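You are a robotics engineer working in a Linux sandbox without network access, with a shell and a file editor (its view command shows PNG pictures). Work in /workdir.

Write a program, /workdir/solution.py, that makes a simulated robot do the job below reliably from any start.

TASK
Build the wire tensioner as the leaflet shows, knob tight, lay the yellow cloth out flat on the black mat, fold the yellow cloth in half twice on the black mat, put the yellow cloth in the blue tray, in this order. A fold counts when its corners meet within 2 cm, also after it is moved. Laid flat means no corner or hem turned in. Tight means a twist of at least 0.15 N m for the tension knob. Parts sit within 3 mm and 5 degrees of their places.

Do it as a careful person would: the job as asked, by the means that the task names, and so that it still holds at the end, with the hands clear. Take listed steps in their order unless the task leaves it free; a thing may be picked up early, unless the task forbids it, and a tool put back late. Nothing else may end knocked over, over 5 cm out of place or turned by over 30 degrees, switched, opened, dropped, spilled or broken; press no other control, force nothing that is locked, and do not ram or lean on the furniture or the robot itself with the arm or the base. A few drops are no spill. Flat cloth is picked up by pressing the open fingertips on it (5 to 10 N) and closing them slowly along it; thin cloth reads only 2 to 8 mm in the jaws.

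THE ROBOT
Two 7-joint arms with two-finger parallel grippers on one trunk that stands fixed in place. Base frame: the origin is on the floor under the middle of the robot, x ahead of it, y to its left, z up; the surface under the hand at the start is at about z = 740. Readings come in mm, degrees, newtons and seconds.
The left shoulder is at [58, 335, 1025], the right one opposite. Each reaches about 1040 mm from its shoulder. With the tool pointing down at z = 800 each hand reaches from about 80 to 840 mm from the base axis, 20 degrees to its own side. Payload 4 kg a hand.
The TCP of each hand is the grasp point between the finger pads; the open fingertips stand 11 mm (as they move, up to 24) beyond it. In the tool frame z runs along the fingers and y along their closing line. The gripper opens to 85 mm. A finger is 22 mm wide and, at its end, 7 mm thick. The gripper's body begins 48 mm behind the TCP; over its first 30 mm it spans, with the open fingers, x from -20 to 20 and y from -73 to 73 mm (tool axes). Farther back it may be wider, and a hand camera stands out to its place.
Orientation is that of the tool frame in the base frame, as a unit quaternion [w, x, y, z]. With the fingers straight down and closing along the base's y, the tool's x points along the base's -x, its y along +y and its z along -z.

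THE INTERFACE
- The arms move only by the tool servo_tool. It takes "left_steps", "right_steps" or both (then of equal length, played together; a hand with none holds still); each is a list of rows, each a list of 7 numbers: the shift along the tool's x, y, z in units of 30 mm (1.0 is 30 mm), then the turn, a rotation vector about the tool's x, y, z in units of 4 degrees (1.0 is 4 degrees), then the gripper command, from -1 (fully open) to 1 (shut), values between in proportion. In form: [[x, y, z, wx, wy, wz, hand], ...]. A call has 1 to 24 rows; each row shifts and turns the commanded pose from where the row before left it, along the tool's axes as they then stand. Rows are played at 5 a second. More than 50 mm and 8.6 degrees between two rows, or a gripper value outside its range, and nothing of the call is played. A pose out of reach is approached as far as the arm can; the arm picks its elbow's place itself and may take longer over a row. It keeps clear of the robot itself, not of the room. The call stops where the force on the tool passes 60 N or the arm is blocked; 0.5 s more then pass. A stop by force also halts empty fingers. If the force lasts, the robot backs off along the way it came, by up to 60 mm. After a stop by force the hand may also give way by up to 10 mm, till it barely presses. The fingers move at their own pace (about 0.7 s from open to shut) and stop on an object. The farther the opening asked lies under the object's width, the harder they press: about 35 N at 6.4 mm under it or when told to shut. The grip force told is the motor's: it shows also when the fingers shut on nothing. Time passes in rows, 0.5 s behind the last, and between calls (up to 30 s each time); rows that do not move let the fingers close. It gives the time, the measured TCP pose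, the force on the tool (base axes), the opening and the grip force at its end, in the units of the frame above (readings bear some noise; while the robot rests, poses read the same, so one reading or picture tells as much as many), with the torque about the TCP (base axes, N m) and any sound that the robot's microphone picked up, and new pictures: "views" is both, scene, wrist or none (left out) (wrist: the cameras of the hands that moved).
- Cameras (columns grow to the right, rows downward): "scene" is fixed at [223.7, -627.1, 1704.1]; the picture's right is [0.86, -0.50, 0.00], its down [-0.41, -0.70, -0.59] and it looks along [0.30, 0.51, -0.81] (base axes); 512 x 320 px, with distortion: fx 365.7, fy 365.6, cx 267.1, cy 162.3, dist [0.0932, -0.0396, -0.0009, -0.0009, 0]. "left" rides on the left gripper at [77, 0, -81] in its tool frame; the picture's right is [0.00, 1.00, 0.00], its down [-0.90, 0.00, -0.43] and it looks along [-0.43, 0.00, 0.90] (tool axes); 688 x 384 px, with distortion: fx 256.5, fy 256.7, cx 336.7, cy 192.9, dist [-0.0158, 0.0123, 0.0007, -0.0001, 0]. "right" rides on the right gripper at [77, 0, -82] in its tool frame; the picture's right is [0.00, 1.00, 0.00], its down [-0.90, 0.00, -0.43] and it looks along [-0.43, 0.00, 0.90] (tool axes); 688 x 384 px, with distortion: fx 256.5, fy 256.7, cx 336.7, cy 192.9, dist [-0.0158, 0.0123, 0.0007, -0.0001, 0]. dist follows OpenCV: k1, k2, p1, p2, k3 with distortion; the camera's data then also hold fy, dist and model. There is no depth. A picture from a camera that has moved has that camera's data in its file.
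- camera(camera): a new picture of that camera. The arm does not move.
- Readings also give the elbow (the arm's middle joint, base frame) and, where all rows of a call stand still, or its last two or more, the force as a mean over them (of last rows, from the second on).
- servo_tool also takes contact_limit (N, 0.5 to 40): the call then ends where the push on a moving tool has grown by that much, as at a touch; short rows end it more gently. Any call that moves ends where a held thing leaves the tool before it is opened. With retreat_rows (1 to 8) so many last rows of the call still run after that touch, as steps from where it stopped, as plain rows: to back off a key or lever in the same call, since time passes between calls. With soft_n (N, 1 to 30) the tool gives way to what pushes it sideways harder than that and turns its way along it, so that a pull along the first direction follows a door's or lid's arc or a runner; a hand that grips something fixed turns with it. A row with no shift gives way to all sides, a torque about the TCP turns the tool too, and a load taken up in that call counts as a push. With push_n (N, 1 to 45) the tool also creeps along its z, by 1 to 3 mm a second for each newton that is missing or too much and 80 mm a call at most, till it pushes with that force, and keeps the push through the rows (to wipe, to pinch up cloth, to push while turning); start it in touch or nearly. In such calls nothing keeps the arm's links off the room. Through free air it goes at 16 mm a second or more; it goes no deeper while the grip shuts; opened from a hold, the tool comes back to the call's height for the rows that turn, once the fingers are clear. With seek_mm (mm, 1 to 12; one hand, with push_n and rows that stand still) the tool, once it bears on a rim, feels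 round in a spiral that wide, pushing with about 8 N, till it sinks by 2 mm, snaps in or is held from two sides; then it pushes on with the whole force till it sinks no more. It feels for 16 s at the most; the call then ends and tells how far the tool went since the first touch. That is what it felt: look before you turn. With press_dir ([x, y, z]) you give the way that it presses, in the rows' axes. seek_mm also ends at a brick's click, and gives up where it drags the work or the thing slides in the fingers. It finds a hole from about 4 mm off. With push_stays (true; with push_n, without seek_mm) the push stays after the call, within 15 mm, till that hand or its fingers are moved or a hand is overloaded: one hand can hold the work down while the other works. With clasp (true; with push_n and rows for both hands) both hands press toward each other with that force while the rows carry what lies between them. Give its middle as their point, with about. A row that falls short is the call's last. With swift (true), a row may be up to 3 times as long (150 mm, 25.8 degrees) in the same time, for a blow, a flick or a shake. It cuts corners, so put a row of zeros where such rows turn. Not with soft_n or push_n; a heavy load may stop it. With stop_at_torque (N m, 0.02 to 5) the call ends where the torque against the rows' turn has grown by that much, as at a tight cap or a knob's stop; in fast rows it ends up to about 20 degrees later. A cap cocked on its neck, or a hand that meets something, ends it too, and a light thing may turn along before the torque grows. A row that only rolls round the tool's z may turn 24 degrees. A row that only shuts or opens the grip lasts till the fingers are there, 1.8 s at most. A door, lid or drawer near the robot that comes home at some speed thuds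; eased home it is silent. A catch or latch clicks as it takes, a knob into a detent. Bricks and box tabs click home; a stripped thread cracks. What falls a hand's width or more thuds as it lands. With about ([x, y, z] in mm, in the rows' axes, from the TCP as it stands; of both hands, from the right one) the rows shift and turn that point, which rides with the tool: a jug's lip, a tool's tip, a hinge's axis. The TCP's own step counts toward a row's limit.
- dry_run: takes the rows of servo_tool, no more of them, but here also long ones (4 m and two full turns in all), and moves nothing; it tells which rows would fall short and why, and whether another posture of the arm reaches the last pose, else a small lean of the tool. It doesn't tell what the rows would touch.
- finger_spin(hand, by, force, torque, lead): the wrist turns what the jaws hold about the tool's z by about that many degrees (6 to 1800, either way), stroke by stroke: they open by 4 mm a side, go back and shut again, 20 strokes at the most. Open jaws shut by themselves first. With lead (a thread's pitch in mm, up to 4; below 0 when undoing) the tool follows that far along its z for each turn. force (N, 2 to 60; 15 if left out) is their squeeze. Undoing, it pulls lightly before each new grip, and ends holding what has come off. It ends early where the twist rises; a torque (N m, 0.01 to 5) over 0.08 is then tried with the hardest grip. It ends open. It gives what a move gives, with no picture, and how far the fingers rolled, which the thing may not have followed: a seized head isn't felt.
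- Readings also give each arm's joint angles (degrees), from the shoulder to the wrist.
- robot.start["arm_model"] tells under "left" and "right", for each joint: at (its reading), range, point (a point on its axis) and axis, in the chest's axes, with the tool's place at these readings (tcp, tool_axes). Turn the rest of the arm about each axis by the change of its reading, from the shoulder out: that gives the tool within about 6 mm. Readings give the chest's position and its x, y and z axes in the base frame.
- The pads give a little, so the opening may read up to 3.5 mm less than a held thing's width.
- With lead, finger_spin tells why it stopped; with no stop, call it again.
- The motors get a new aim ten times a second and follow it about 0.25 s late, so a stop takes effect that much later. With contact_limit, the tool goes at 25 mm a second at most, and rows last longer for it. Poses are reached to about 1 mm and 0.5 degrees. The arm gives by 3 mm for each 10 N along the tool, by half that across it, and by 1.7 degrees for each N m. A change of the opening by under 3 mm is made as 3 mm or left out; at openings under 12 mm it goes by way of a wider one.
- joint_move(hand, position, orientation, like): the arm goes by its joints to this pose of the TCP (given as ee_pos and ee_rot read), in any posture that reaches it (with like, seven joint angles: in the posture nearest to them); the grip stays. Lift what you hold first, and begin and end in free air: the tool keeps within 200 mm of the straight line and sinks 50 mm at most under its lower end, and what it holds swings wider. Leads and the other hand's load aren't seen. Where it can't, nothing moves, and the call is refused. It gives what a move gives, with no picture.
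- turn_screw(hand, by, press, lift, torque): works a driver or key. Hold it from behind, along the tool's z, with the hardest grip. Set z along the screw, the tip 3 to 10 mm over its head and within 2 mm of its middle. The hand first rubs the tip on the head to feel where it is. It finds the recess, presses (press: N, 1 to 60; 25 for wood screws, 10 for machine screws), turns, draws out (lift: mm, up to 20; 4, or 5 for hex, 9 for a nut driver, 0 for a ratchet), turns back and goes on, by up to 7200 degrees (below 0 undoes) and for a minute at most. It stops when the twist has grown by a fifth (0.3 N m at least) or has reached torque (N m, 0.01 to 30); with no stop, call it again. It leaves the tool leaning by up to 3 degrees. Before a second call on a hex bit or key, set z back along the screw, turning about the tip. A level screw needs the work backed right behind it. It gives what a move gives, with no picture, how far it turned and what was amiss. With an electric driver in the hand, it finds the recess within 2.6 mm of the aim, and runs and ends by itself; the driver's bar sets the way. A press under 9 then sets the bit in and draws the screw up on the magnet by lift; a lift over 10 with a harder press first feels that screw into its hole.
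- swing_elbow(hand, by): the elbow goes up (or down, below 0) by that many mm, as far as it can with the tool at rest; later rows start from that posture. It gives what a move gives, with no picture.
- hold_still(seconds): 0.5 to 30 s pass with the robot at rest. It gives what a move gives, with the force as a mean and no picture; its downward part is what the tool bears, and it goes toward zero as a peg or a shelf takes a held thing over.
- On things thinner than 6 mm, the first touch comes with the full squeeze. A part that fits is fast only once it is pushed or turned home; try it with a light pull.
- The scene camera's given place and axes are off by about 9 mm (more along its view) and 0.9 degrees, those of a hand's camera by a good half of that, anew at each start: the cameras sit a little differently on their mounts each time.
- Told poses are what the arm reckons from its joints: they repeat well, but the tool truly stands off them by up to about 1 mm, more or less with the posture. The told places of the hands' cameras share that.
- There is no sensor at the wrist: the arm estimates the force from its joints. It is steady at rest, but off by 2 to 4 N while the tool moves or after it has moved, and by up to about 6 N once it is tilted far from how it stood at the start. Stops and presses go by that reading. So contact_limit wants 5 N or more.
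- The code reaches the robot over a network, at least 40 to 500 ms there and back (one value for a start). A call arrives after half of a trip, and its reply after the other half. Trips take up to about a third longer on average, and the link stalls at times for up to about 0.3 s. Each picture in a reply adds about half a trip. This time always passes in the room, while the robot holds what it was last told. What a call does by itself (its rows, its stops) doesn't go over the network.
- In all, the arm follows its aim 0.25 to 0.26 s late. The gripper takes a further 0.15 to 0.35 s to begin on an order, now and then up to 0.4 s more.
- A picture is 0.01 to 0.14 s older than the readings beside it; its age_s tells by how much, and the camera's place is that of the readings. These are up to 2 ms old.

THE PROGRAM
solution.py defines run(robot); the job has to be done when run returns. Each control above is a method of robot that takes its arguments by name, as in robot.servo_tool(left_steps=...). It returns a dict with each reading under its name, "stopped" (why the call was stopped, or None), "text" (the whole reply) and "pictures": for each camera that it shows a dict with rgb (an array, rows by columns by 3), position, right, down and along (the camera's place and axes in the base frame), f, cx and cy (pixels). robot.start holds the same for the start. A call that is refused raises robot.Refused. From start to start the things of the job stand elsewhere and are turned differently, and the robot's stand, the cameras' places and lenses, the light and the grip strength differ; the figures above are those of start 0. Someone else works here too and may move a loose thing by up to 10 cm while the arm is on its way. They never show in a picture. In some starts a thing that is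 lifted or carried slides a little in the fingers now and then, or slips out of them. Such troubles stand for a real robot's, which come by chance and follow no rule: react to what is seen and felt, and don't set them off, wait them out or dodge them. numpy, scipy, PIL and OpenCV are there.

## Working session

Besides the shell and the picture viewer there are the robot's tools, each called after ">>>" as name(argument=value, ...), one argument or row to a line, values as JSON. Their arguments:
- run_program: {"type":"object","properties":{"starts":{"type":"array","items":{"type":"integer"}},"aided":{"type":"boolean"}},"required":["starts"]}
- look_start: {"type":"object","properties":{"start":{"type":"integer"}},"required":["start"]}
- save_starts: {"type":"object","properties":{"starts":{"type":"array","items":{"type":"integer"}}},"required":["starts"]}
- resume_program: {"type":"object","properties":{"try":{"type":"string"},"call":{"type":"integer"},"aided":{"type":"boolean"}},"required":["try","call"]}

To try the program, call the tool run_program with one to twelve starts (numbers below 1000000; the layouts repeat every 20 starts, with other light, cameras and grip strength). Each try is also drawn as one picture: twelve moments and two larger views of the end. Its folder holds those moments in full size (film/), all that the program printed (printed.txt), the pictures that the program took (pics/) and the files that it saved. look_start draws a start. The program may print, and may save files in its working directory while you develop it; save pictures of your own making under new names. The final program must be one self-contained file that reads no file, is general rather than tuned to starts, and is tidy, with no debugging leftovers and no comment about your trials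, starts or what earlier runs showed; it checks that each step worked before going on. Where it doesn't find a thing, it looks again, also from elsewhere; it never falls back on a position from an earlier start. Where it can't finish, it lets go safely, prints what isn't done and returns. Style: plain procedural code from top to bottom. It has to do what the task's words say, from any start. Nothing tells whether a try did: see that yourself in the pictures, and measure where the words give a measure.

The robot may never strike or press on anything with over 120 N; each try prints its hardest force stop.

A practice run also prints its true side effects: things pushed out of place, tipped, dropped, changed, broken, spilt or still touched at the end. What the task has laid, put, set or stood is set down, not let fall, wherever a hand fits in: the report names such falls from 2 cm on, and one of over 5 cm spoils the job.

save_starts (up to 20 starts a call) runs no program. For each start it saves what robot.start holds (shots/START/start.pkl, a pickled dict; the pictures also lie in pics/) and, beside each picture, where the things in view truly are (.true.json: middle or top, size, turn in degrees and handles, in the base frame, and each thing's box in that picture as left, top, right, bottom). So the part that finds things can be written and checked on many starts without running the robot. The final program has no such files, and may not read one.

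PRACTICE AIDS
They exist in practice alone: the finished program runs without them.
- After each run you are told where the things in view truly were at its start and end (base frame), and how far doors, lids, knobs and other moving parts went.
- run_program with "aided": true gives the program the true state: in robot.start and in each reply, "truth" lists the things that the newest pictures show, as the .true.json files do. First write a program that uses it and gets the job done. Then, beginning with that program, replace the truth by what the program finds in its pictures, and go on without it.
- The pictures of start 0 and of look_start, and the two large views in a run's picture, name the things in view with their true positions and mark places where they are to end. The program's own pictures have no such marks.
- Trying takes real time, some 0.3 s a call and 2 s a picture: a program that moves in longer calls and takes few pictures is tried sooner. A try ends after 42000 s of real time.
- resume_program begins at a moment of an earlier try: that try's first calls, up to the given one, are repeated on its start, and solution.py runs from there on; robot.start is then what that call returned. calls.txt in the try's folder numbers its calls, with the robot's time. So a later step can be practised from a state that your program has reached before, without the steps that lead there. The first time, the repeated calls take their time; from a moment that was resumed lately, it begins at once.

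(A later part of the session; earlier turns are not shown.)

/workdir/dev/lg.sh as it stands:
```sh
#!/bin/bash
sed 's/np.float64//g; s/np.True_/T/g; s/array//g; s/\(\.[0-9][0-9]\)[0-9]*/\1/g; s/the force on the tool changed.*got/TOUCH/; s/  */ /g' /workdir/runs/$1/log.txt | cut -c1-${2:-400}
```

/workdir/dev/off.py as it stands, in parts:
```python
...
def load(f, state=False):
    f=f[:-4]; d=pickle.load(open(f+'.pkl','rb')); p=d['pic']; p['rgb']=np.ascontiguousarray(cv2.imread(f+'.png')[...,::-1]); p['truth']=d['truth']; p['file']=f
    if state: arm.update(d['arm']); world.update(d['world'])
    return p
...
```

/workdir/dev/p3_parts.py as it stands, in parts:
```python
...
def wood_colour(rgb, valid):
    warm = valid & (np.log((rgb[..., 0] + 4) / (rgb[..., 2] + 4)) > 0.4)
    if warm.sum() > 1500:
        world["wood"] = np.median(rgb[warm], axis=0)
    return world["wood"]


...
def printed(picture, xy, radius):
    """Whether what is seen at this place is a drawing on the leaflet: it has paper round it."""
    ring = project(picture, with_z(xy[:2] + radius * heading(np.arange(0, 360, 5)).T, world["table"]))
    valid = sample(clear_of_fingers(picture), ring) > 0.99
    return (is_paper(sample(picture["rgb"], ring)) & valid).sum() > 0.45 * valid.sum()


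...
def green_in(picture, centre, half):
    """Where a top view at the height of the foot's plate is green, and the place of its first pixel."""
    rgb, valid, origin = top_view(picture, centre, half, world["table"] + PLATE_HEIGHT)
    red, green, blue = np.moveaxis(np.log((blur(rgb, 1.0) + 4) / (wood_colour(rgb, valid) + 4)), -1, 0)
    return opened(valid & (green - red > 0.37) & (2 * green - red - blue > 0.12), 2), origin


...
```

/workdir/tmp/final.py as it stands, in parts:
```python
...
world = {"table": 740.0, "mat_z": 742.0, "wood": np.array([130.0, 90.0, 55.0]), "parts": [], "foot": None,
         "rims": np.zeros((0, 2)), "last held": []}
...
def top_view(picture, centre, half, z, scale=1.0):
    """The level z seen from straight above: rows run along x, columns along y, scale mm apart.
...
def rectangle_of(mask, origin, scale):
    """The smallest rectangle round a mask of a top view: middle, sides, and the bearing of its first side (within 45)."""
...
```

```bash
cd /workdir/dev; cat p4_tensioner.py
```

```text
# ---------------------------------------------------------------- building the tensioner

def over_stud():
    """The TCP height at which a held part clears the stud."""
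    return world["table"] + STUD_HEIGHT + 42


def remember(picture, centre, half):
    """Update the lists of loose parts and the foot's place from a picture."""
    world["foot"] = foot_in(picture, centre, half) or world["foot"]
    seen = parts_in(picture, centre, half)
    if world["foot"]:
        seen = [part for part in seen if distance(part["top"], world["foot"]["middle"]) > 30]
    world["parts"] = distinct(seen + world["parts"])
    return seen


def search_table(wide):
    """Look over the table beside the mat for the foot and the loose parts; if wide, over the mat and farther out too."""
    spots = [(-90, -250), (90, -250), (90, -430), (-90, -430)]
    if wide:
        spots = [(0, 100), (0, -80)] + spots[:3] + [(60, -580), (-120, -580)] + spots[3:]
    world["parts"], tall = [], []
    arm["right"]["grip"] = -1.0
    for spot in spots:
        xy = world["mat"]["middle"] + spot
        travel("right", viewing_pose(xy, world["table"] + 330, -90, 15), over_stud() + 60, step=48, within=15)
        picture = shoot("right")
        remember(picture, xy + (0, -60), 300)
        rgb, valid, origin = top_view(picture, xy + (200, 0), 240, world["table"], 4.0)
        pale = valid & is_paper(rgb) & (rgb[..., 0] > rgb[..., 2])
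        tall.append(origin + 4.0 * np.argwhere(opened(closed(pale, 3), 9))[::5])
    tall = np.vstack(tall)
    world["leaflet"] = tall[tall[:, 0] > world["mat"]["middle"][0] + 100]
    log("search", [(p["kind"], p["top"][:2].round().tolist(), round(p["score"], 2)) for p in world["parts"]], world["foot"], len(world["leaflet"]))


def room_for_hand(xy, yaw, gap, low_things, tall_things):
    """The least distance from the fingers to low things, and from the hand's body and camera to tall ones."""
    room = 40.0
    shapes = [(low_things, (0, 0), (11, gap / 2 + 9)), (tall_things, (0, 0), (22, gap / 2 + 38)),
              (tall_things, (0, 0), (42, 42)), (tall_things, (-65, 0), (35, 25))]
    for things, middle, half_sides in shapes:
        for points, radius in things:
            if len(points):
                offsets = np.atleast_2d(points)[:, :2] - xy[:2]
                local = np.column_stack([offsets @ heading(yaw), offsets @ heading(yaw + 90)]) - middle
                beyond = np.abs(local) - half_sides
                outside = np.linalg.norm(np.maximum(beyond, 0), axis=1) + np.minimum(beyond.max(1), 0)
                room = min(room, outside.min() - radius)
    return room


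def plate_points():
    foot = world["foot"]
    along, across = heading(foot["yaw"]), heading(foot["yaw"] + 90)
    return [foot["middle"] + a * along + b * across for a in np.linspace(-50, 50, 7) for b in np.linspace(-40, 40, 6)]


def foot_obstacles():
    """The foot's plate, and its stud and the two places where its eyelet may stand."""
    middle, along = world["foot"]["middle"], heading(world["foot"]["yaw"])
    return [(plate_points(), 2)], [([middle], 8), ([middle + 42 * along, middle - 42 * along], 0)]


def picking_yaw(part, gap):
    """The yaw that leaves the most room round the hand at this part; of equally good ones, one that needs little turning."""
    low, tall = foot_obstacles()
    if on_plate(part["top"]):
        low = [([world["foot"]["middle"]], HUB_RADIUS)]
    low += [([other["top"]], other["radius"]) for other in world["parts"] if distance(other["top"], part["top"]) > 15]
    tall.append((world["leaflet"], -25))
    target = stacking_yaw()
    return max(wrist_yaws("right", part["top"], 0.0, 10.0),
               key=lambda yaw: min(room_for_hand(part["top"], yaw, gap, low, tall), 18) - 0.02 * abs(yaw - target))


def stacking_yaw():
    """A yaw that keeps the fingers off the foot's eyelet and the camera off the leaflet."""
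    foot = world["foot"]
    options = [(yaw, off) for off in (-25, 0, 25) for yaw in wrist_yaws("right", foot["middle"], foot["yaw"] + off)]
    return max(options, key=lambda o: min(room_for_hand(foot["middle"], o[0], 55, [], [(world["leaflet"], -25)]), 25)
               - 0.05 * abs(o[0] + 80) - 0.15 * abs(o[1]))[0]


def inspect_part(part, gap):
    """Look at a part from straight above. Returns it as now seen, with the yaw to take it at, or None if it is gone."""
    for _ in range(3):
        yaw = picking_yaw(part, gap)
        travel("right", viewing_pose(part["top"][:2] - 10 * heading(yaw), over_stud() + 81, yaw), over_stud())
        world["parts"] = [other for other in world["parts"] if distance(other["top"], part["top"]) > 25]
        seen = [other for other in remember(shoot("right"), part["top"], 150) if other["kind"] == part["kind"]]
        if not seen:
            return None
        before, part = part, min(seen, key=lambda other: distance(other["top"], part["top"]))
        if distance(part["top"], before["top"]) < 15:
            return dict(part, yaw=yaw)
    return None


def holding(kind):
    """Whether the right hand presses on something as wide as this part."""
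    shape = PARTS[kind]
    return -min(shape["squeeze"] - 1, 6) < arm["right"]["gap"] - 2 * shape["radius"] < 3 and arm["right"]["squeeze"] > 2


def rim_seen(picture, kind, top):
    """Whether the picture shows the rim of such a part round this point."""
    log("rim", kind, *fit_circle(picture, top, PARTS[kind]["radius"], 2.0, 0.0)[::2])
    return fit_circle(picture, top, PARTS[kind]["radius"], 2.0, 0.0)[2] > 0.52


def shift_in_hand(picture, kind, top):
    """How far from this point of the tool frame a picture shows the middle of the held part's top, by its rim and its hole."""
    shape, axes, tcp = PARTS[kind], axes_of(picture["pose"]), picture["pose"][:3]
    bevel = tcp + axes @ (top + [0, 0, 0.9])
    rgb, valid, origin = top_view(picture, bevel, 30, bevel[2], 0.5)
    field = edge_field(rgb, np.ones_like(valid), 1.2)
    field /= np.abs(field) + 0.3
    score = ring_response(field, 2 * shape["radius"]) + ring_response(field, 2 * shape["hole"])
    shifts = (with_z(origin + 0.5 * np.moveaxis(np.indices(score.shape), 0, -1), bevel[2]) - bevel) @ axes
    score *= (np.abs(shifts[..., 0]) < 9) & (np.abs(shifts[..., 1]) < 2.5)
    log("in hand", top, shifts[np.unravel_index(score.argmax(), score.shape)], score.max(), arm["right"]["gap"])
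    return shifts[np.unravel_index(score.argmax(), score.shape)] * [1, 1, 0] * (score.max() > 0.7)


def take_part(part, gap, askew):
    """Grip a part low down by its rim and lift it; unless it lies askew, only if its rim is seen between the fingers.

    Returns how it is held (where its top's middle should lie in the tool frame, and how far from there it is seen), or None."""
    kind, shape = part["kind"], PARTS[part["kind"]]
    floor = part["top"][2] - shape["height"]
    grasp = pose_at(part["top"], floor + 1.5 + tip_reach(2 * shape["radius"] - 2), part["yaw"])
    travel("right", pose_at(grasp, grasp[2] + shape["height"] + 6, grasp[3]), over_stud(), within=1.5)
    held = None
    if askew or rim_seen(shoot("right"), kind, part["top"]):
        lower("right", grasp, 5, 9)
        if arm["right"]["pose"][2] < grasp[2] + 2.5:
            set_jaws({"right": 2 * shape["radius"] - shape["squeeze"]})
            pose = arm["right"]["pose"]
            log("gripped", kind, arm["right"]["gap"], arm["right"]["squeeze"], pose - grasp, arm["right"]["force"])
            top = axes_of(pose).T @ (part["top"] - pose[:3]) * [1, 0, 1]
            held = {"top": top, "shift": shift_in_hand(shoot("right"), kind, top)}
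    if held and holding(kind):
        go("right", at_height("right", grasp[2] + 12), step=12, within=8)
    else:
        set_jaws({"right": gap})
    go("right", at_height("right", over_stud()))
    return held if holding(kind) else None


def fetch(kind):
    """Find a part of this kind and pick it up; one that leans on something is first laid on the mat. Returns how it is held."""
    gap = 2 * PARTS[kind]["radius"] + 16
    searches, misses = 0, 0
    for _ in range(16):
        known = [part for part in world["parts"] if part["kind"] == kind]
        if not known:
            if searches == 3:
                break
            search_table(wide=searches > 0)
            searches += 1
            continue
        arm["right"]["grip"] = grip_for(gap)
        part = inspect_part(known[0], gap)
        held = take_part(part, gap, misses > 1) if part else None
        if held is None:
            misses += part is not None
            continue
        world["parts"] = [other for other in world["parts"] if distance(other["top"], part["top"]) > 15]
        if misses < 2:
            return held
        set_aside(kind)
        misses = 0
    raise Trouble("the %s could not be found and picked up" % kind)


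def set_aside(kind):
    """Set the held part down on the mat, to be taken afresh from there."""
    shape, spot, yaw = PARTS[kind], world["mat"]["middle"] - (0, 60), arm["right"]["pose"][3]
    travel("right", pose_at(spot, world["mat_z"] + 45, yaw), over_stud())
    lower("right", pose_at(spot, world["mat_z"] + tip_reach(arm["right"]["gap"]) + 1, yaw), 4, 7)
    set_jaws({"right": 2 * shape["radius"] + 16})
    log("SET ASIDE", kind)
    world["parts"].insert(0, {"kind": kind, "top": with_z(spot, world["mat_z"] + shape["height"]), "radius": shape["radius"], "score": 1})


def stud_in(picture):
    """Keep the stud's top and direction from a picture taken straight above it. Returns whether it was seen."""
    foot = world["foot"]
    under = [surface_under(point) for point in plate_points()]
    floor = np.mean([np.mean(under), np.max(under)])
    base, _, sure = fit_circle(picture, with_z(foot["middle"], floor + HUB_HEIGHT), HUB_RADIUS, 3.0, 0.0)
    base = base if sure > 0.5 else with_z(foot["middle"], base[2])
    fits = [fit_circle(picture, with_z(base[:2] + shift, floor + STUD_HEIGHT), STUD_RADIUS, 1.5, 0.5)
            for shift in [np.zeros(2), *(2.8 * heading(np.arange(0, 360, 60)).T)]]
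    top, _, quality = max(fits, key=lambda fit: fit[2])
    log("stud", foot["middle"], base, sure, top, quality, np.ptp(under))
    world["stud"] = top
    world["axis"] = unit(top - base) if np.ptp(under) else np.array([0.0, 0.0, 1.0])
    return quality > 0.55


def locate_stud():
    """Look at the stud from straight above. Returns the picture, or None if it is not found."""
    for offset in (14, 14, 8, 18, 3, 11):
        aim, yaw = world["foot"]["middle"], stacking_yaw()
        travel("right", viewing_pose(aim - offset * heading(yaw), over_stud() + 81, yaw), over_stud())
        picture = shoot("right")
        foot = foot_in(picture, aim, 190)
        if foot is None:
            go("right", viewing_pose(aim - 40 * heading(yaw), world["table"] + 340, yaw, 10), within=15)
            world["foot"] = foot_in(shoot("right"), aim, 260) or world["foot"]
            continue
        world["foot"] = foot
        if distance(foot["middle"], aim) < 9 and stud_in(picture):
            return picture
    return None


def foot_in_place(picture):
    """Whether what this picture shows of the foot's plate lies where the plate was last seen."""
    green, origin = green_in(picture, world["foot"]["middle"], 130)
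    depths = within_rectangle(origin + np.argwhere(largest(green)), world["foot"])
    log("in place", len(depths), (depths < -3).sum())
    return len(depths) > 1500 and np.mean(depths < -4) < 0.02


def pose_on_stud(point, depth, yaw):
    """The pose, with the tool along the stud, that puts a point of the tool frame this far down the stud's axis."""
    axis = world["axis"]
    pose = pose_at((0, 0), 0, yaw, lean_toward(-axis, np.degrees(np.arccos(min(axis[2], 1.0)))))
    pose[:3] = world["stud"] - depth * axis - axes_of(pose) @ point
    return pose


def depth_on_stud(point):
    pose = arm["right"]["pose"]
    return float((world["stud"] - pose[:3] - axes_of(pose) @ point) @ world["axis"])


def bring_over_stud(kind, held):
    """Hold the part just over the stud. Returns the middle of its underside in the tool frame, or None if it has slid or is lost."""
    under = held["top"] + held["shift"] / 2 + [0, 0, PARTS[kind]["height"]]
    for _ in range(4):
        picture = locate_stud() if holding(kind) else None
        if picture is None or not holding(kind):
            return None
        yaw = picture["pose"][3]
        go("right", pose_on_stud(under, -14, yaw), pose_on_stud(under, -6, yaw), within=0.7)
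        picture = shoot("right")
        if not holding(kind) or distance(shift_in_hand(picture, kind, held["top"]), held["shift"]) > 1.7:
            return None
        if foot_in_place(picture):
            go("right", pose_on_stud(under, -4, yaw), within=0.6)
            return under
    return None


def thread_on(kind, held, seat):
    """Slide the held part down the stud, whose top stands seat above the stack, till it rests there or the palm is near.

    Returns whether it has come so far."""
    under = bring_over_stud(kind, held)
    if under is None:
        return False
    yaw = arm["right"]["pose"][3]
    touched = lower("right", pose_on_stud(under, min(8, seat - 1.5), yaw), 2, 6)
    log("enter", touched, depth_on_stud(under), arm["right"]["force"])
    if touched and holding(kind) and depth_on_stud(under) < 4:
        hold("right", 5, push_n=8, seek_mm=4)
        log("seek", depth_on_stud(under))
        under[:2] = (axes_of(arm["right"]["pose"]).T @ (world["stud"] - arm["right"]["pose"][:3]))[:2]
    if depth_on_stud(under) < 4 or not holding(kind):
        return False
    goal = min(seat + 1.5, PALM_ROOM + under[2])
    lower("right", pose_on_stud(under, goal, yaw), 5, 14)
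    log("down", depth_on_stud(under), seat, arm["right"]["force"])
    return depth_on_stud(under) > max(goal - 8, 4.5)


def on_stack(kind, seat):
    """Let go, rise and see whether such a part now lies on the stack."""
    set_jaws({"right": 2 * PARTS[kind]["radius"] + 14})
    go("right", at_height("right", over_stud()))
    top = world["stud"] - (seat - PARTS[kind]["height"]) * world["axis"]
    for turn in (0, 180):
        yaw = wrist_yaws("right", top, arm["right"]["pose"][3] + turn, 360)[:1] or [arm["right"]["pose"][3]]
        go("right", pose_at(top, over_stud(), yaw[0]))
        if rim_seen(shoot("right"), kind, top):
            return True
    return False


def stroke_left():
    """How far the right wrist can still turn clockwise."""
    return arm["right"]["pose"][3] - middle_yaw("right", arm["right"]["pose"]) + 125


def turn_knob(angle, step, **options):
    """Turn the held knob, pressing on it so that the foot stays put. Returns whether it met a twist, and how far it went."""
    before = arm["right"]["pose"][3]
    stopped = roll("right", angle, step, push_n=10, **options)
    world["knob turned"] += before - arm["right"]["pose"][3]
    log("stroke", bool(stopped), round(before - arm["right"]["pose"][3]), round(world["knob turned"]), arm["right"]["pose"][:3], arm["right"]["force"], arm["right"]["torque"][2])
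    return bool(stopped), before - arm["right"]["pose"][3]


def stack_part(kind, seat):
    """Put a part of this kind on the stud, whose top stands seat above where the part comes to rest."""
    for _ in range(8):
        world["knob turned"] = 0.0
        if not thread_on(kind, fetch(kind), seat):
            go("right", at_height("right", over_stud()))
            if holding(kind):
                set_aside(kind)
                continue
        elif kind == KNOB and holding(kind):
            turn_knob(np.clip(stroke_left(), 24, 240), 12, stop_at_torque=0.45)
        if on_stack(kind, seat) or (locate_stud() and on_stack(kind, seat)):
            return
    raise Trouble("the %s is not on the stud" % kind)


def grip_knob(seat):
    """Take the knob afresh where it now stands on the stud, the wrist wound back for a full stroke. Returns the hand's height."""
    depth = min(THREAD_START + THREAD_PITCH * world["knob turned"] / 360, seat)
    under = np.array([0.0, 0.0, tip_reach(31) + 0.5])
    yaw = middle_yaw("right", world["stud"]) + 115
    set_jaws({"right": 2 * PARTS[KNOB]["radius"] + 14})
    if yaw - arm["right"]["pose"][3] > 10:
        roll("right", arm["right"]["pose"][3] - yaw, 23)
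    pose = pose_on_stud(under, depth, yaw)
    go("right", pose_at(pose, arm["right"]["pose"][2], yaw, pose[4:]), within=1.5)
    lower("right", pose, 5, 9)
    set_jaws({"right": 0})
    log("knob", arm["right"]["pose"] - pose, arm["right"]["gap"], arm["right"]["force"], arm["right"]["torque"][2])
    if not holding(KNOB):
        set_jaws({"right": 2 * PARTS[KNOB]["radius"] + 14})
        raise Trouble("the knob could not be gripped on the stud")
    return arm["right"]["pose"][2]


def tighten_knob(seat):
    """Screw the knob down till it clearly resists with more than the twist asked for.

    The wrist feels that twist; where the grip is too weak to give it, the fingers slip round the knob and sink down it."""
    full_travel = 360 * (seat - THREAD_START) / THREAD_PITCH
    met, signs, level = False, 0, grip_knob(seat)
    for _ in range(90):
        near_seat = world["knob turned"] > full_travel - 300
        if world["knob turned"] > full_travel + 720:
            break
        if stroke_left() < 55:
            level = grip_knob(seat)
        if met and near_seat:
            met, went = turn_knob(24, 3, stop_at_torque=0.3)
            seated = met and went < 12
        else:
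            met = turn_knob(min(stroke_left() - 25, 72 if near_seat else 240), 12, stop_at_torque=0.3 if near_seat else 0.45)[0]
            seated = False
        slipped = near_seat and arm["right"]["pose"][2] < level - 9
        if seated and not slipped:
            turn_knob(18, 2)
        if seated or slipped:
            loaded = arm["right"]["torque"][2]
            set_jaws({"right": 2 * PARTS[KNOB]["radius"] + 14})
            twist = loaded - arm["right"]["torque"][2]
            signs += 2 if twist > 0.27 else 1 if twist > 0.18 or slipped else 0
            log("twist", twist, slipped, signs)
            if signs >= 2 and on_stack(KNOB, seat):
                log(DBG["truth"].get(KNOB), DBG["truth"].get("tensioner foot"))
                return
            level = grip_knob(seat)
    raise Trouble("the knob is not tight")


def build_tensioner():
    search_table(wide=False)
    if world["foot"] is None:
        search_table(wide=True)
    if world["foot"] is None or locate_stud() is None:
        raise Trouble("the tensioner's foot was not found")
    seat = STUD_HEIGHT - HUB_HEIGHT
    for kind in LEAFLET_ORDER:
        stack_part(kind, seat)
        seat -= PARTS[kind]["height"]
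    stack_part(KNOB, THREAD_START)
    tighten_knob(seat)
    park("right")
```

```bash
cd /workdir/dev; ./lg.sh 105_start103 150 | sed -n '4,200p' | awk '/felt/||f{f=1;print}' | tail -62; echo; ./lg.sh 105_start105 200 | tail -12; ./lg.sh 105_start105 700 | grep search | head -3
```

```text
[70|62|s18] search [('pressure disc', [647.0, -256.0], (0.94)), ('pressure disc', [416.0, -208.0], (0.93)), ('felt pad', [515.0, -242.0], (0.91)), ('f
[74|65|s19] stud [ 490.1 -413.6] [ 489.1 -413.3 761.8] 0.78 [ 489.3 -413.4 842.8] 0.95 0.0
[78|68|s21] rim pressure disc [ 646.2 -254.4 747.8] 0.95
[81|71|s21] gripped pressure disc 37.2 27.3 [ 0.6 -0.5 0.1 0.2 -0. 0.1] [ 0.9 -0.4 1.1]
[81|71|s22] in hand [-0.6 -0. 16.7] [0. 0. 0.] 1.50 37.2
[85|76|s23] stud [ 487.8 -414.5] [ 487.1 -414.2 761.8] 0.74 [ 487.2 -414.6 842.8] 0.79 0.0
[88|80|s24] in hand [-0.6 -0. 16.7] [ 0. -0.5 0. ] 1.34 37.2
[88|80|s24] in place 4001 0
[91|83|s24] enter False 7.40 [3.2 1. 1.6]
[94|88|s24] down 71.00 81.0 [3.8 2. 0.1]
[97|91|s25] rim pressure disc [ 488.3 -413.2 769.8] 0.76
[101|94|s27] rim felt pad [ 581.9 -259.9 749.8] 0.94
[104|97|s27] gripped felt pad 29.7 8.9 [-0.1 -0.3 1. -0.2 -0. -0.3] [ 0.3 -0.1 0.1]
[104|98|s28] in hand [ 0. -0. 16.] [-0.5 -0.5 0. ] 1.21 29.7
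[138|139|s40] SET ASIDE felt pad
[141|142|s42] rim felt pad [595.1 -10.7 751.8] 0.91
[146|145|s42] gripped felt pad 29.7 8.3 [-0.3 0. 0.8 0. -0.1 -0.3] [ 1.3 -0.4 1.2]
[146|146|s43] in hand [ 0.2 -0. 15.8] [ 0.5 -0.5 0. ] 1.26 29.7
[161|166|s50] stud [ 489. -414.7] [ 488.2 -414.7 761.8] 0.67 [ 488.2 -414.4 842.8] 0.95 0.0
[164|170|s51] in hand [ 0.2 -0. 15.8] [ 0. -0.5 0. ] 1.03 29.7
[164|170|s51] in place 2912 0
[168|174|s51] enter True 1.89 [ 0.8 -0.5 0.4]
[175|183|s51] !! stopped in row 5 (right hand): it sank and bears again, or is held from two sides; the commanded pose is now the measured one
[175|183|s51] seek 73.19
[176|184|s51] down 72.09 73.0 [0.9 0.3 0.3]
[179|186|s52] rim felt pad [ 488.1 -413.9 779.8] 0.79
[184|190|s54] rim felt pad [ 513.7 -241.7 749.8] 0.93
[188|193|s54] gripped felt pad 28.8 8.6 [ 0.2 -0.4 -0.4 -0.3 0.1 -0. ] [ 0.1 -0.1 0.4]
[188|193|s55] in hand [-0.2 -0. 14.6] [ 0.5 -0.5 0. ] 1.22 28.8
[222|235|s67] SET ASIDE felt pad
[225|238|s69] rim felt pad [596.1 -9.2 751.8] 0.41
[234|244|s72] rim felt pad [576.2 36.5 751.8] 0.92
[238|247|s72] gripped felt pad 29.7 8.5 [0. 0.5 0.8 0.1 0.2 0.1] [-0.3 0.2 2.2]
[238|247|s73] in hand [ 0. 0. 15.8] [0. 0. 0.] 1.25 29.7
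[275|290|s85] SET ASIDE felt pad
[280|294|s87] rim felt pad [595.1 -10. 751.8] 0.90
[284|297|s87] gripped felt pad 29.7 8.8 [ 0.3 0.3 0.5 0. 0. -0.3] [ 1.5 -0.1 -0.6]
[284|297|s88] in hand [-0.4 0. 15.5] [-0. 0. 0.] 1.24 29.7
[318|338|s100] SET ASIDE felt pad
[322|342|s102] rim felt pad [593.8 -9.8 751.8] 0.89
[326|345|s102] gripped felt pad 29.7 8.4 [ 0.3 -0.8 0.9 0.3 -0.1 -0.2] [ 0.8 0.8 -0. ]
[326|345|s103] in hand [-0.4 -0. 15.9] [ 0.5 -0.5 0. ] 1.22 29.7
[354|380|s115] SET ASIDE felt pad
[357|383|s117] rim felt pad [594.3 -11. 751.8] 0.89
[361|386|s117] gripped felt pad 29.7 8.0 [-0.5 -0.8 -0.1 -0.1 0.2 -0.1] [0.6 0.5 0.6]
[361|386|s118] in hand [ 0.5 -0. 14.9] [-0. -0.5 0. ] 1.26 29.7
[395|426|s130] SET ASIDE felt pad
[399|429|s132] rim felt pad [594.3 -10.1 751.8] 0.85
[402|432|s132] gripped felt pad 29.1 7.5 [ 0.2 0.3 1.3 0.2 0. -0.1] [0.4 0.8 1.7]
[402|432|s133] in hand [-0.2 0. 16.3] [ 0. -0.5 -0. ] 1.29 29.1
[439|480|s145] SET ASIDE felt pad
[444|483|s147] rim felt pad [593.8 -9.6 751.8] 0.90
[447|486|s147] gripped felt pad 29.1 7.8 [ 0.4 -0.6 0.4 0.3 -0. 0.2] [0.9 0.2 0.5]
[447|486|s148] in hand [-0.3 -0. 15.4] [ 1. -0.5 0. ] 1.28 29.1
[479|527|s160] SET ASIDE felt pad
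[483|530|s162] rim felt pad [595.5 -10.1 751.8] 0.93
[486|532|s162] gripped felt pad 28.5 12.2 [-0.5 -0.8 -0.4 -0. -0.3 0.1] [-0.8 0.2 1.8]
[486|533|s163] in hand [ 0.5 -0. 14.6] [ 0.5 -0. 0. ] 1.22 28.5
[518|574|s175] SET ASIDE felt pad
[518|574|s175] TROUBLE the felt pad is not on the stud
[524|578|s175] DONE ['build the tensioner', 'lay the cloth out flat', 'fold the cloth twice', 'put the cloth in the tray']

[297|288|s67] !! heard:thud stopped in row 5 (right hand): the held thing left the tool; the commanded pose is now the measured one
[297|289|s68] stud [ 417.4 -385.2] [ 416.9 -387.2 761.8] 0.73 [ 416.4 -388.3 842.8] 0.79 0.0
[303|294|s69] rim buffer sleeve [ 417. -389.2 819.8] 0.35
[304|295|s70] rim buffer sleeve [ 416.5 -389. 819.8] 0.34
[306|297|s71] stud [ 417.1 -388.8] [ 416.1 -389. 761.8] 0.53 [ 416.5 -388.7 842.8] 0.87 0.0
[310|300|s72] rim buffer sleeve [ 416.5 -387.5 819.8] 0.33
[311|302|s73] rim buffer sleeve [ 416.1 -390.5 819.8] 0.36
[325|316|s77] search [('thrust collar', [573.0, -307.0], (0.92)), ('tension knob', [630.0, -436.0], (0.78))] {'middle': ([ 416. , -388.8]), 'sides': ([100., 80.]), 'yaw': -10.88} 1496
[349|342|s85] search [('thrust collar', [573.0, -307.0], (0.93)), ('tension knob', [631.0, -435.0], (0.82))] {'middle': ([ 415.8, -388.7]), 'sides': ([100., 80.]), 'yaw': -10.61} 2012
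[373|368|s93] search [('thrust collar', [572.0, -307.0], (0.92)), ('tension knob', [631.0, -436.0], (0.81)), ('tension knob', [776.0, -578.0], (0.58))] {'middle': ([ 415.8, -389. ]), 'sides': ([100., 
[373|368|s93] TROUBLE the buffer sleeve could not be found and picked up
[377|372|s93] DONE ['build the tensioner', 'lay the cloth out flat', 'fold the cloth twice', 'put the cloth in the tray']
[72|62|s18] search [('pressure disc', [308.0, -316.0], (0.96)), ('pressure disc', [483.0, -292.0], (0.95)), ('thrust collar', [573.0, -307.0], (0.93)), ('felt pad', [315.0, -500.0], (0.9)), ('buffer sleeve', [629.0, -233.0], (0.89)), ('felt pad', [329.0, -238.0], (0.85)), ('tension knob', [630.0, -436.0], (0.83))] {'middle': ([ 415.8, -389.1]), 'sides': ([100., 80.]), 'yaw': -10.71} 1540
[181|162|s44] search [('pressure disc', [483.0, -292.0], (0.96)), ('thrust collar', [573.0, -307.0], (0.93)), ('buffer sleeve', [630.0, -233.0], (0.89)), ('felt pad', [326.0, -471.0], (0.89)), ('tension knob', [631.0, -436.0], (0.83))] {'middle': ([ 415.8, -389. ]), 'sides': ([100., 80.]), 'yaw': -10.73} 1555
[325|316|s77] search [('thrust collar', [573.0, -307.0], (0.92)), ('tension knob', [630.0, -436.0], (0.78))] {'middle': ([ 416. , -388.8]), 'sides': ([100., 80.]), 'yaw': -10.88} 1496
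```

```bash
cd /workdir/dev; cat p2_survey.py | sed -n 1,152p | grep -n "def " ; sed -n '/^def green_in/,/^def on_plate/p' p2_survey.py p3_parts.py; cat full.py; cat off.py; python3 full.py 105_start103 2 1 s056 s057 s023 s050; ./lg.sh 105_start105 170 | sed -n '/s5[89]\]/,/s68/p' | tail -14
```

```text
5:def blur(image, sigma):
9:def disc_kernel(radius):
13:def opened(mask, radius):
17:def closed(mask, radius):
21:def largest(mask):
26:def rectangle_of(mask, origin, scale):
35:def within_rectangle(points, rectangle):
42:def find_mat(pictures):
62:def matching_spots(pictures, mount):
90:def vertex(three):
96:def fit_mount(pictures):
104:        def errors(guess):
114:def look_for_mat(hand):
126:def calibrate(hand):
140:def survey():
def green_in(picture, centre, half):
    """Where a top view at the height of the foot's plate is green, and the place of its first pixel."""
    rgb, valid, origin = top_view(picture, centre, half, world["table"] + PLATE_HEIGHT)
    red, green, blue = np.moveaxis(np.log((blur(rgb, 1.0) + 4) / (wood_colour(rgb, valid) + 4)), -1, 0)
    return opened(valid & (green - red > 0.37) & (2 * green - red - blue > 0.12), 2), origin


def foot_in(picture, centre, half):
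    """The green plate of the tensioner's foot in this picture, or None.

    Its yaw is that of its long side. What is missing of it is taken to lie beyond the picture's near edge."""
    green, origin = green_in(picture, centre, half)
    labels, count = ndimage.label(green)
    for label in range(1, count + 1):
        region = labels == label
        if not 4000 < region.sum() < 9500:
            continue
        plate = rectangle_of(region, origin, 1.0)
        if plate["sides"][1] > plate["sides"][0]:
            plate.update(sides=plate["sides"][::-1], yaw=plate["yaw"] + 90)
        missing = PLATE_SIDES - plate["sides"]
        if -12 < missing.min() and missing.max() < 16 and not printed(picture, plate["middle"], 75):
            axes = np.array([heading(plate["yaw"]), heading(plate["yaw"] + 90)])
            back = np.maximum(missing - 2, 0) / 2 * (axes @ heading(picture["pose"][3]))
            return dict(plate, middle=plate["middle"] - back @ axes, sides=PLATE_SIDES)
    return None
# full.py RUN cols scale names...: whole pictures
exec(open('/workdir/dev/off.py').read())
ims=[]; sc=float(sys.argv[3])
for run in sys.argv[1].split(','):
  for f in sorted(glob.glob(f'/workdir/runs/{run}/s[0-9]*.png')):
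    if any(o in os.path.basename(f) for o in sys.argv[4:]):
        im=cv2.resize(cv2.imread(f),None,fx=sc,fy=sc,interpolation=cv2.INTER_CUBIC if sc>1 else cv2.INTER_AREA); cv2.putText(im,run[:3]+run[9:]+' '+os.path.basename(f)[:-4],(3,14),0,0.5,(0,255,255),1); ims.append(im)
mont(ims,'/workdir/tmp/m.png',int(sys.argv[2]))
# offline helpers: exec(open('/workdir/dev/off.py').read())
import glob, pickle, os, sys, time
sys.path.insert(0,'/workdir/dev')
for _f in sorted(glob.glob('/workdir/dev/p[0-9]*.py')): exec(compile(open(_f).read(),_f,'exec'))
from mont import mont
np.set_printoptions(precision=2, suppress=True, linewidth=200)
def log(*a): print(*a)
def load(f, state=False):
    f=f[:-4]; d=pickle.load(open(f+'.pkl','rb')); p=d['pic']; p['rgb']=np.ascontiguousarray(cv2.imread(f+'.png')[...,::-1]); p['truth']=d['truth']; p['file']=f
    if state: arm.update(d['arm']); world.update(d['world'])
    return p
def pics(run, pat, state=False): return [load(f,state) for f in sorted(glob.glob(f'/workdir/runs/{run}/s[0-9]*{pat}*.png'))]
def bgr(a): return np.ascontiguousarray(np.clip(a,0,255).astype(np.uint8)[...,::-1])
import json
def start_pic(i,h='right'):
    s=pickle.load(open(f'/workdir/shots/{i}/start.pkl','rb')); p=dict(s['pictures'][h]); p.update(hand=h,gap=85.,file=f'shots/{i}')
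    T={}
    for x in json.load(open(f'/workdir/shots/{i}/pics/000_{h}.true.json'))['things']: T.setdefault(x['name'],[]).append(x)
    p['truth']=T; return p
def calib(r):
    for h in HANDS: arm[h]['mount']=np.zeros(6)
    world['mat']=find_mat(pics(r,'wide'))
    for h in HANDS: arm[h]['mount']=fit_mount(pics(r,h[0]+'_cal')+pics(r,h[0]+'_wide'))[0]
def fused(P, z=742.5, half=290, scale=1.0):
    c=world['mat']['middle']; out=0; tot=0
    for p in P:
        rgb,v,o=top_view(p,c,half,z,scale); g=o+scale*np.moveaxis(np.indices(v.shape),0,-1)
        w=v*np.exp(-np.linalg.norm(g-p['position'][:2],axis=-1)/3).astype(np.float64); out=out+rgb*w[...,None]; tot=tot+w
    im=bgr(out/(tot[...,None]+1e-300))
    T=[p['truth']['yellow cloth'][0] for p in P if 'yellow cloth' in p['truth']]
    if T:
        for i,k in enumerate(T[-1]['own_corners']):
            q=((np.array(k[:2])-o)/scale)[::-1].round().astype(int); cv2.circle(im,tuple(map(int,q)),4,(255,0,255),1); cv2.putText(im,str(i),(int(q[0])+5,int(q[1])),0,0.45,(255,255,0),1)
        cv2.putText(im,P[0]['file'].split('runs/')[1][:16]+' %.2f'%T[-1]['lies_open'],(3,14),0,0.5,(0,255,255),1)
    return im,o
[259|242|s61] rim buffer sleeve [ 630.1 -233.1 761.8] 0.85
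[263|244|s61] gripped buffer sleeve 19.9 11.1 [ 0. 0.2 0.6 0. -0. -0.1] [1.1 0.7 0.8]
[263|245|s62] in hand [0. 0. 4.5] [-0.4 0.6 -0. ] 1.27 19.9
[268|251|s63] stud [ 417.1 -389. ] [ 416. -388.9 761.8] 0.52 [ 416.3 -388.8 842.8] 0.93 0.0
[270|254|s64] in hand [0. 0. 4.5] [-0.5 0.1 0. ] 1.23 19.9
[270|254|s64] in place 2710 0
[273|257|s64] enter False 7.99 [0.6 1. 1.3]
[277|267|s64] down 23.49 45.0 [-0.1 0.2 0.2]
[284|276|s64] SET ASIDE buffer sleeve
[288|280|s66] rim buffer sleeve [444.1 -59.9 763.8] 0.92
[292|282|s66] gripped buffer sleeve 19.9 9.2 [ 1. -0.3 0.5 -0.1 0.1 -0.2] [0.8 0.7 1.4]
[292|283|s67] in hand [-1.1 -0. 4.4] [-1. 0.2 0. ] 1.27 19.9
[297|288|s67] !! heard:thud stopped in row 5 (right hand): the held thing left the tool; the commanded pose is now the measured one
[297|289|s68] stud [ 417.4 -385.2] [ 416.9 -387.2 761.8] 0.73 [ 416.4 -388.3 842.8] 0.79 0.0
```

View /workdir/tmp/m.png

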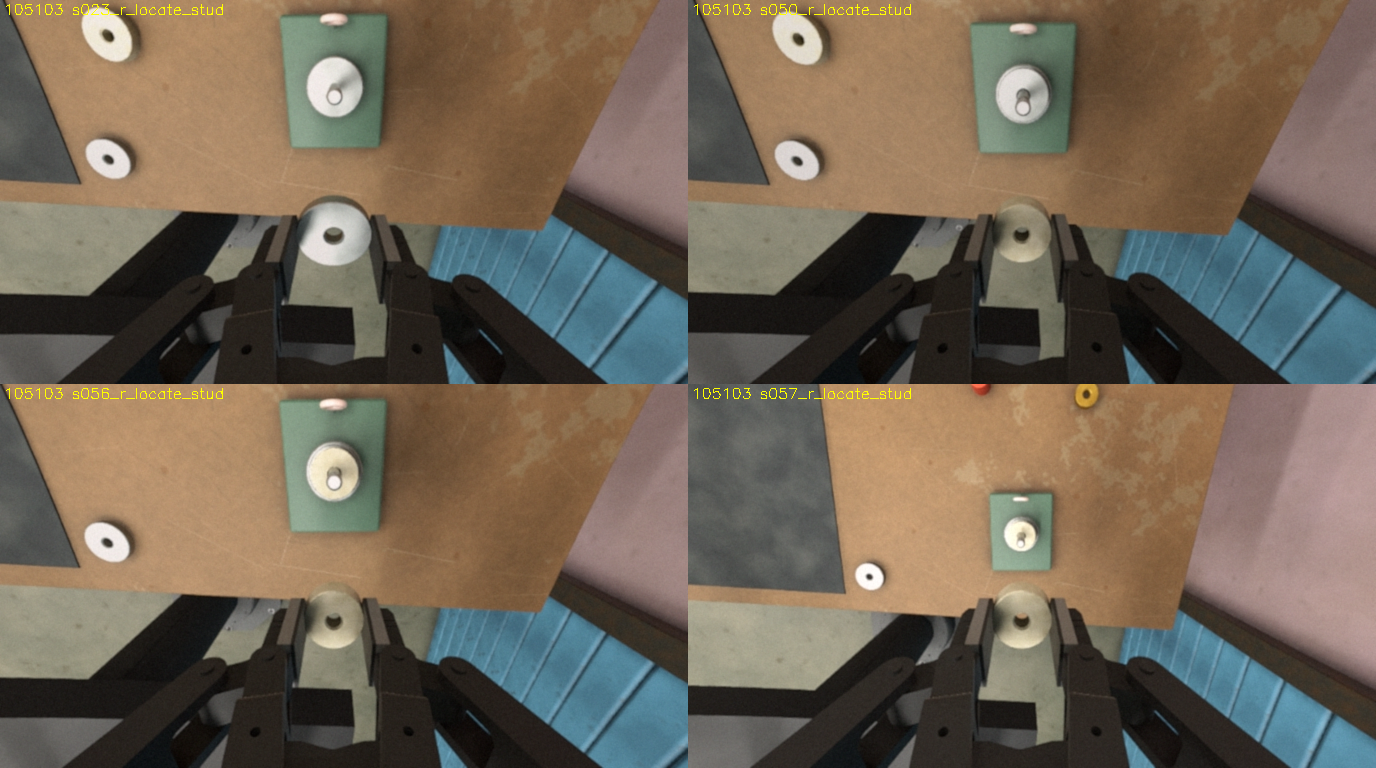

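```bash
cd /workdir/dev; cat p3_parts.py; python3 - <<'E'
exec(open('/workdir/dev/off.py').read())
for s in ('s050','s056','s058','s060','s029','s031'):
    p=load(glob.glob(f'/workdir/runs/105_start103/{s}*.png')[0],True)
    c=world['foot']['middle']
    green,origin=green_in(p,c,190); labels,count=ndimage.label(green)
    rgb,valid,_=top_view(p,c,190,748)
    print(s,wood_colour(rgb,valid),world['wood'])
    for l in range(1,count+1):
        r=labels==l
        if r.sum()>500: pl=rectangle_of(r,origin,1.0); print('  ',r.sum(),pl,printed(p,pl['middle'],75))
E
```

```text
# ---------------------------------------------------------------- seeing the tensioner's parts

PARTS = {
    "pressure disc": {"radius": 19.0, "height": 8.0, "hole": 4.5, "squeeze": 38.0},
    "felt pad": {"radius": 17.0, "height": 10.0, "hole": 4.2, "squeeze": 7.0},
    "buffer sleeve": {"radius": 11.0, "height": 22.0, "hole": 4.3, "squeeze": 5.0},
    "thrust collar": {"radius": 13.0, "height": 9.0, "hole": 4.5, "squeeze": 26.0},
    "tension knob": {"radius": 16.5, "height": 16.0, "hole": 3.8, "squeeze": 33.0},
}
LEAFLET_ORDER = ["pressure disc", "felt pad", "felt pad", "pressure disc", "buffer sleeve", "thrust collar"]
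KNOB = "tension knob"
HOLE_RADIUS = 4.7
PLATE_SIDES = np.array([100.0, 80.0])
PLATE_HEIGHT, HUB_HEIGHT, STUD_HEIGHT = 12.0, 22.0, 103.0
HUB_RADIUS, STUD_RADIUS = 22.0, 3.7
PALM_ROOM = 46.0
THREAD_START, THREAD_PITCH = 6.6, 1.25


def edge_field(rgb, valid, sigma):
    """Each pixel's edge as a complex number: twice the edge's bearing, and a length near 1 for any clear edge."""
    tones = blur(np.log(rgb + 12), sigma)
    down, across = np.gradient(tones, axis=(0, 1))
    field = ((down + 1j * across) ** 2).sum(-1)
    return field / (np.abs(field) + 0.002) * ndimage.binary_erosion(valid, iterations=2)


def ring_response(field, radius):
    """How fully a circle of this radius, round each pixel, runs along edges."""
    span = np.arange(-int(radius) - 3, int(radius) + 4)
    offset = span[:, None] + 1j * span[None, :]
    weight = np.exp(-0.5 * ((np.abs(offset) - radius) / 0.8) ** 2)
    kernel = weight / weight.sum() * np.exp(2j * np.angle(offset))
    return sum(cv2.filter2D(np.float32(part(field)), -1, np.float32(part(kernel))) for part in (np.real, np.imag))


def kind_by_colour(colour, wood):
    """The parts that can have this colour, judged against the wooden top in the same light."""
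    red, green, blue = np.log((colour + 4) / (wood + 4))
    warmth, yellowness = red - green, green - blue
    if warmth > 0.3:
        return ["buffer sleeve"]
    if yellowness > 0.0 and green > -0.3:
        return ["thrust collar"]
    if green > 0.2:
        return ["felt pad", "thrust collar", "pressure disc"] if yellowness > -0.26 else ["pressure disc", "felt pad"]
    if warmth > -0.1:
        return []
    return ["tension knob", "pressure disc"] if green > -0.3 else ["tension knob"]


def wood_colour(rgb, valid):
    warm = valid & (np.log((rgb[..., 0] + 4) / (rgb[..., 2] + 4)) > 0.4)
    if warm.sum() > 1500:
        world["wood"] = np.median(rgb[warm], axis=0)
    return world["wood"]


def is_paper(rgb):
    return rgb[..., 2] > 1.9 * world["wood"][2]


def printed(picture, xy, radius):
    """Whether what is seen at this place is a drawing on the leaflet: it has paper round it."""
    ring = project(picture, with_z(xy[:2] + radius * heading(np.arange(0, 360, 5)).T, world["table"]))
    valid = sample(clear_of_fingers(picture), ring) > 0.99
    return (is_paper(sample(picture["rgb"], ring)) & valid).sum() > 0.45 * valid.sum()


def fit_circle(picture, centre, radius, play, radius_play, normal=(0.0, 0.0, 1.0)):
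    """The circle near a given one that runs best along edges in the picture: its centre, its radius and how well (0 to 1)."""
    first = unit(np.cross([0.0, 1.0, 0.0], normal))
    plane = np.array([first, np.cross(normal, first)])
    spokes = heading(np.arange(0, 360, 5)).T
    span = min(1.5 * play + radius_play + 1, radius - 0.5)
    radii = radius + np.arange(-span, 1.5 * play + radius_play + 1, 0.1)
    pixels = project(picture, centre + (spokes @ plane)[:, None] * radii[None, :, None])
    tones = sample(np.log(picture["rgb"].astype(np.float32) + 12), pixels)
    edges = np.linalg.norm(ndimage.gaussian_filter1d(tones, 3, axis=1, order=1, mode="nearest"), axis=-1)
    edges /= edges.max(1, keepdims=True) + 0.002
    best, coarse = np.array([0.0, 0.0, radius]), 0.5
    for reach, stride in (([play, play, radius_play], coarse), ([coarse, coarse, min(coarse, radius_play)], 0.1)):
        grid = np.meshgrid(*[b + np.arange(-r, r + stride / 2, stride) for b, r in zip(best, reach)])
        tries = np.stack(grid, -1).reshape(-1, 3)
        along = tries[:, :2] @ spokes.T
        hits = along + np.sqrt(np.maximum(tries[:, 2:] ** 2 - (tries[:, :2] ** 2).sum(1)[:, None] + along ** 2, 0))
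        index = np.clip(np.round((hits - radii[0]) / 0.1).astype(int), 0, len(radii) - 1)
        scores = edges[np.arange(len(spokes)), index].mean(1)
        best = tries[scores.argmax()]
    return centre + best[:2] @ plane, best[2], float(scores.max())


def surface_under(xy):
    return world["mat_z"] if within_rectangle(xy, world["mat"]) > 0 else world["table"]


def on_plate(xy):
    return world["foot"] is not None and within_rectangle(xy, world["foot"]) > 0


def parts_in(picture, centre, half):
    """The parts that lie flat near a place in this picture, the clearest first."""
    found = []
    for kind, shape in PARTS.items():
        rgb, valid, origin = top_view(picture, centre, half, world["table"] + shape["height"])
        field = edge_field(rgb, valid, 0.8)
        rim, hole = ring_response(field, shape["radius"]), ring_response(field, HOLE_RADIUS)
        score = 0.6 * rim + 0.4 * hole
        wood = wood_colour(rgb, valid)
        for spot in np.argwhere((score > 0.62) & (hole > 0.5) & (score == ndimage.maximum_filter(score, 15))):
            face = spot + (shape["radius"] + HOLE_RADIUS) / 2 * heading(np.arange(0, 360, 15)).T
            kinds = kind_by_colour(np.median(sample(rgb, face[:, ::-1]), axis=0), wood)
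            if kind in kinds and not printed(picture, origin + spot, 42):
                top = with_z(origin + spot, surface_under(origin + spot) + shape["height"])
                raised = on_level(picture, project(picture, top), top[2] + PLATE_HEIGHT)[0]
                top = raised if on_plate(raised) else top
                top, radius, _ = fit_circle(picture, top, shape["radius"], 2.0, 2.5)
                doubt = 0.15 * abs(radius - shape["radius"]) + 0.04 * kinds.index(kind)
                found.append({"kind": kind, "top": top, "radius": radius, "score": float(score[tuple(spot)]) - doubt})
    return distinct([part for part in found if part["score"] > 0.45])


def distinct(parts):
    kept = []
    for part in sorted(parts, key=lambda part: -part["score"]):
        if all(distance(part["top"], other["top"]) > 20 for other in kept):
            kept.append(part)
    return kept


def green_in(picture, centre, half):
    """Where a top view at the height of the foot's plate is green, and the place of its first pixel."""
    rgb, valid, origin = top_view(picture, centre, half, world["table"] + PLATE_HEIGHT)
    red, green, blue = np.moveaxis(np.log((blur(rgb, 1.0) + 4) / (wood_colour(rgb, valid) + 4)), -1, 0)
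    return opened(valid & (green - red > 0.37) & (2 * green - red - blue > 0.12), 2), origin


def foot_in(picture, centre, half):
    """The green plate of the tensioner's foot in this picture, or None.

    Its yaw is that of its long side. What is missing of it is taken to lie beyond the picture's near edge."""
    green, origin = green_in(picture, centre, half)
    labels, count = ndimage.label(green)
    for label in range(1, count + 1):
        region = labels == label
        if not 4000 < region.sum() < 9500:
            continue
        plate = rectangle_of(region, origin, 1.0)
        if plate["sides"][1] > plate["sides"][0]:
            plate.update(sides=plate["sides"][::-1], yaw=plate["yaw"] + 90)
        missing = PLATE_SIDES - plate["sides"]
        if -12 < missing.min() and missing.max() < 16 and not printed(picture, plate["middle"], 75):
            axes = np.array([heading(plate["yaw"]), heading(plate["yaw"] + 90)])
            back = np.maximum(missing - 2, 0) / 2 * (axes @ heading(picture["pose"][3]))
            return dict(plate, middle=plate["middle"] - back @ axes, sides=PLATE_SIDES)
    return None
s050 [133.82 105.32  76.2 ] [133.82 105.32  76.2 ]
   3524 {'middle': array([ 331.92, -567.15]), 'sides': array([65., 75.]), 'yaw': 0.0} False
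   4055 {'middle': array([ 488.51, -414.75]), 'sides': array([97.05, 76.92]), 'yaw': 3.9451863765716553} False
s056 [156.18 125.01  92.05] [156.18 125.01  92.05]
   3988 {'middle': array([ 331.48, -567.71]), 'sides': array([66., 75.]), 'yaw': 0.0} False
   3305 {'middle': array([ 488.23, -414.77]), 'sides': array([96.67, 76.09]), 'yaw': 4.205357074737549} False
s058 [156.44 125.    92.57] [156.44 125.    92.57]
   3760 {'middle': array([ 331.55, -567.88]), 'sides': array([64., 74.]), 'yaw': 0.0} False
   2774 {'middle': array([ 489.05, -428.38]), 'sides': array([97., 51.]), 'yaw': 0.0} False
   513 {'middle': array([ 525.02, -391.02]), 'sides': array([21.04, 36.33]), 'yaw': -23.629379272460938} False
s060 [160.66 127.96  94.47] [160.66 127.96  94.47]
   4107 {'middle': array([ 331.85, -567.18]), 'sides': array([64., 75.]), 'yaw': 0.0} False
   3649 {'middle': array([ 488.17, -414.62]), 'sides': array([97.04, 76.66]), 'yaw': 4.085616588592529} False
s029 [145.43 115.16  83.98] [145.43 115.16  83.98]
   3920 {'middle': array([ 330.76, -567.99]), 'sides': array([67., 74.]), 'yaw': 0.0} False
   3833 {'middle': array([ 488.1 , -414.75]), 'sides': array([97.25, 76.66]), 'yaw': 4.085616588592529} False
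s031 [154.99 122.7   89.87] [154.99 122.7   89.87]
   3869 {'middle': array([ 331.85, -568.23]), 'sides': array([65., 73.]), 'yaw': 0.0} False
   3759 {'middle': array([ 488.16, -414.64]), 'sides': array([97.18, 76.66]), 'yaw': 4.085616588592529} False
```

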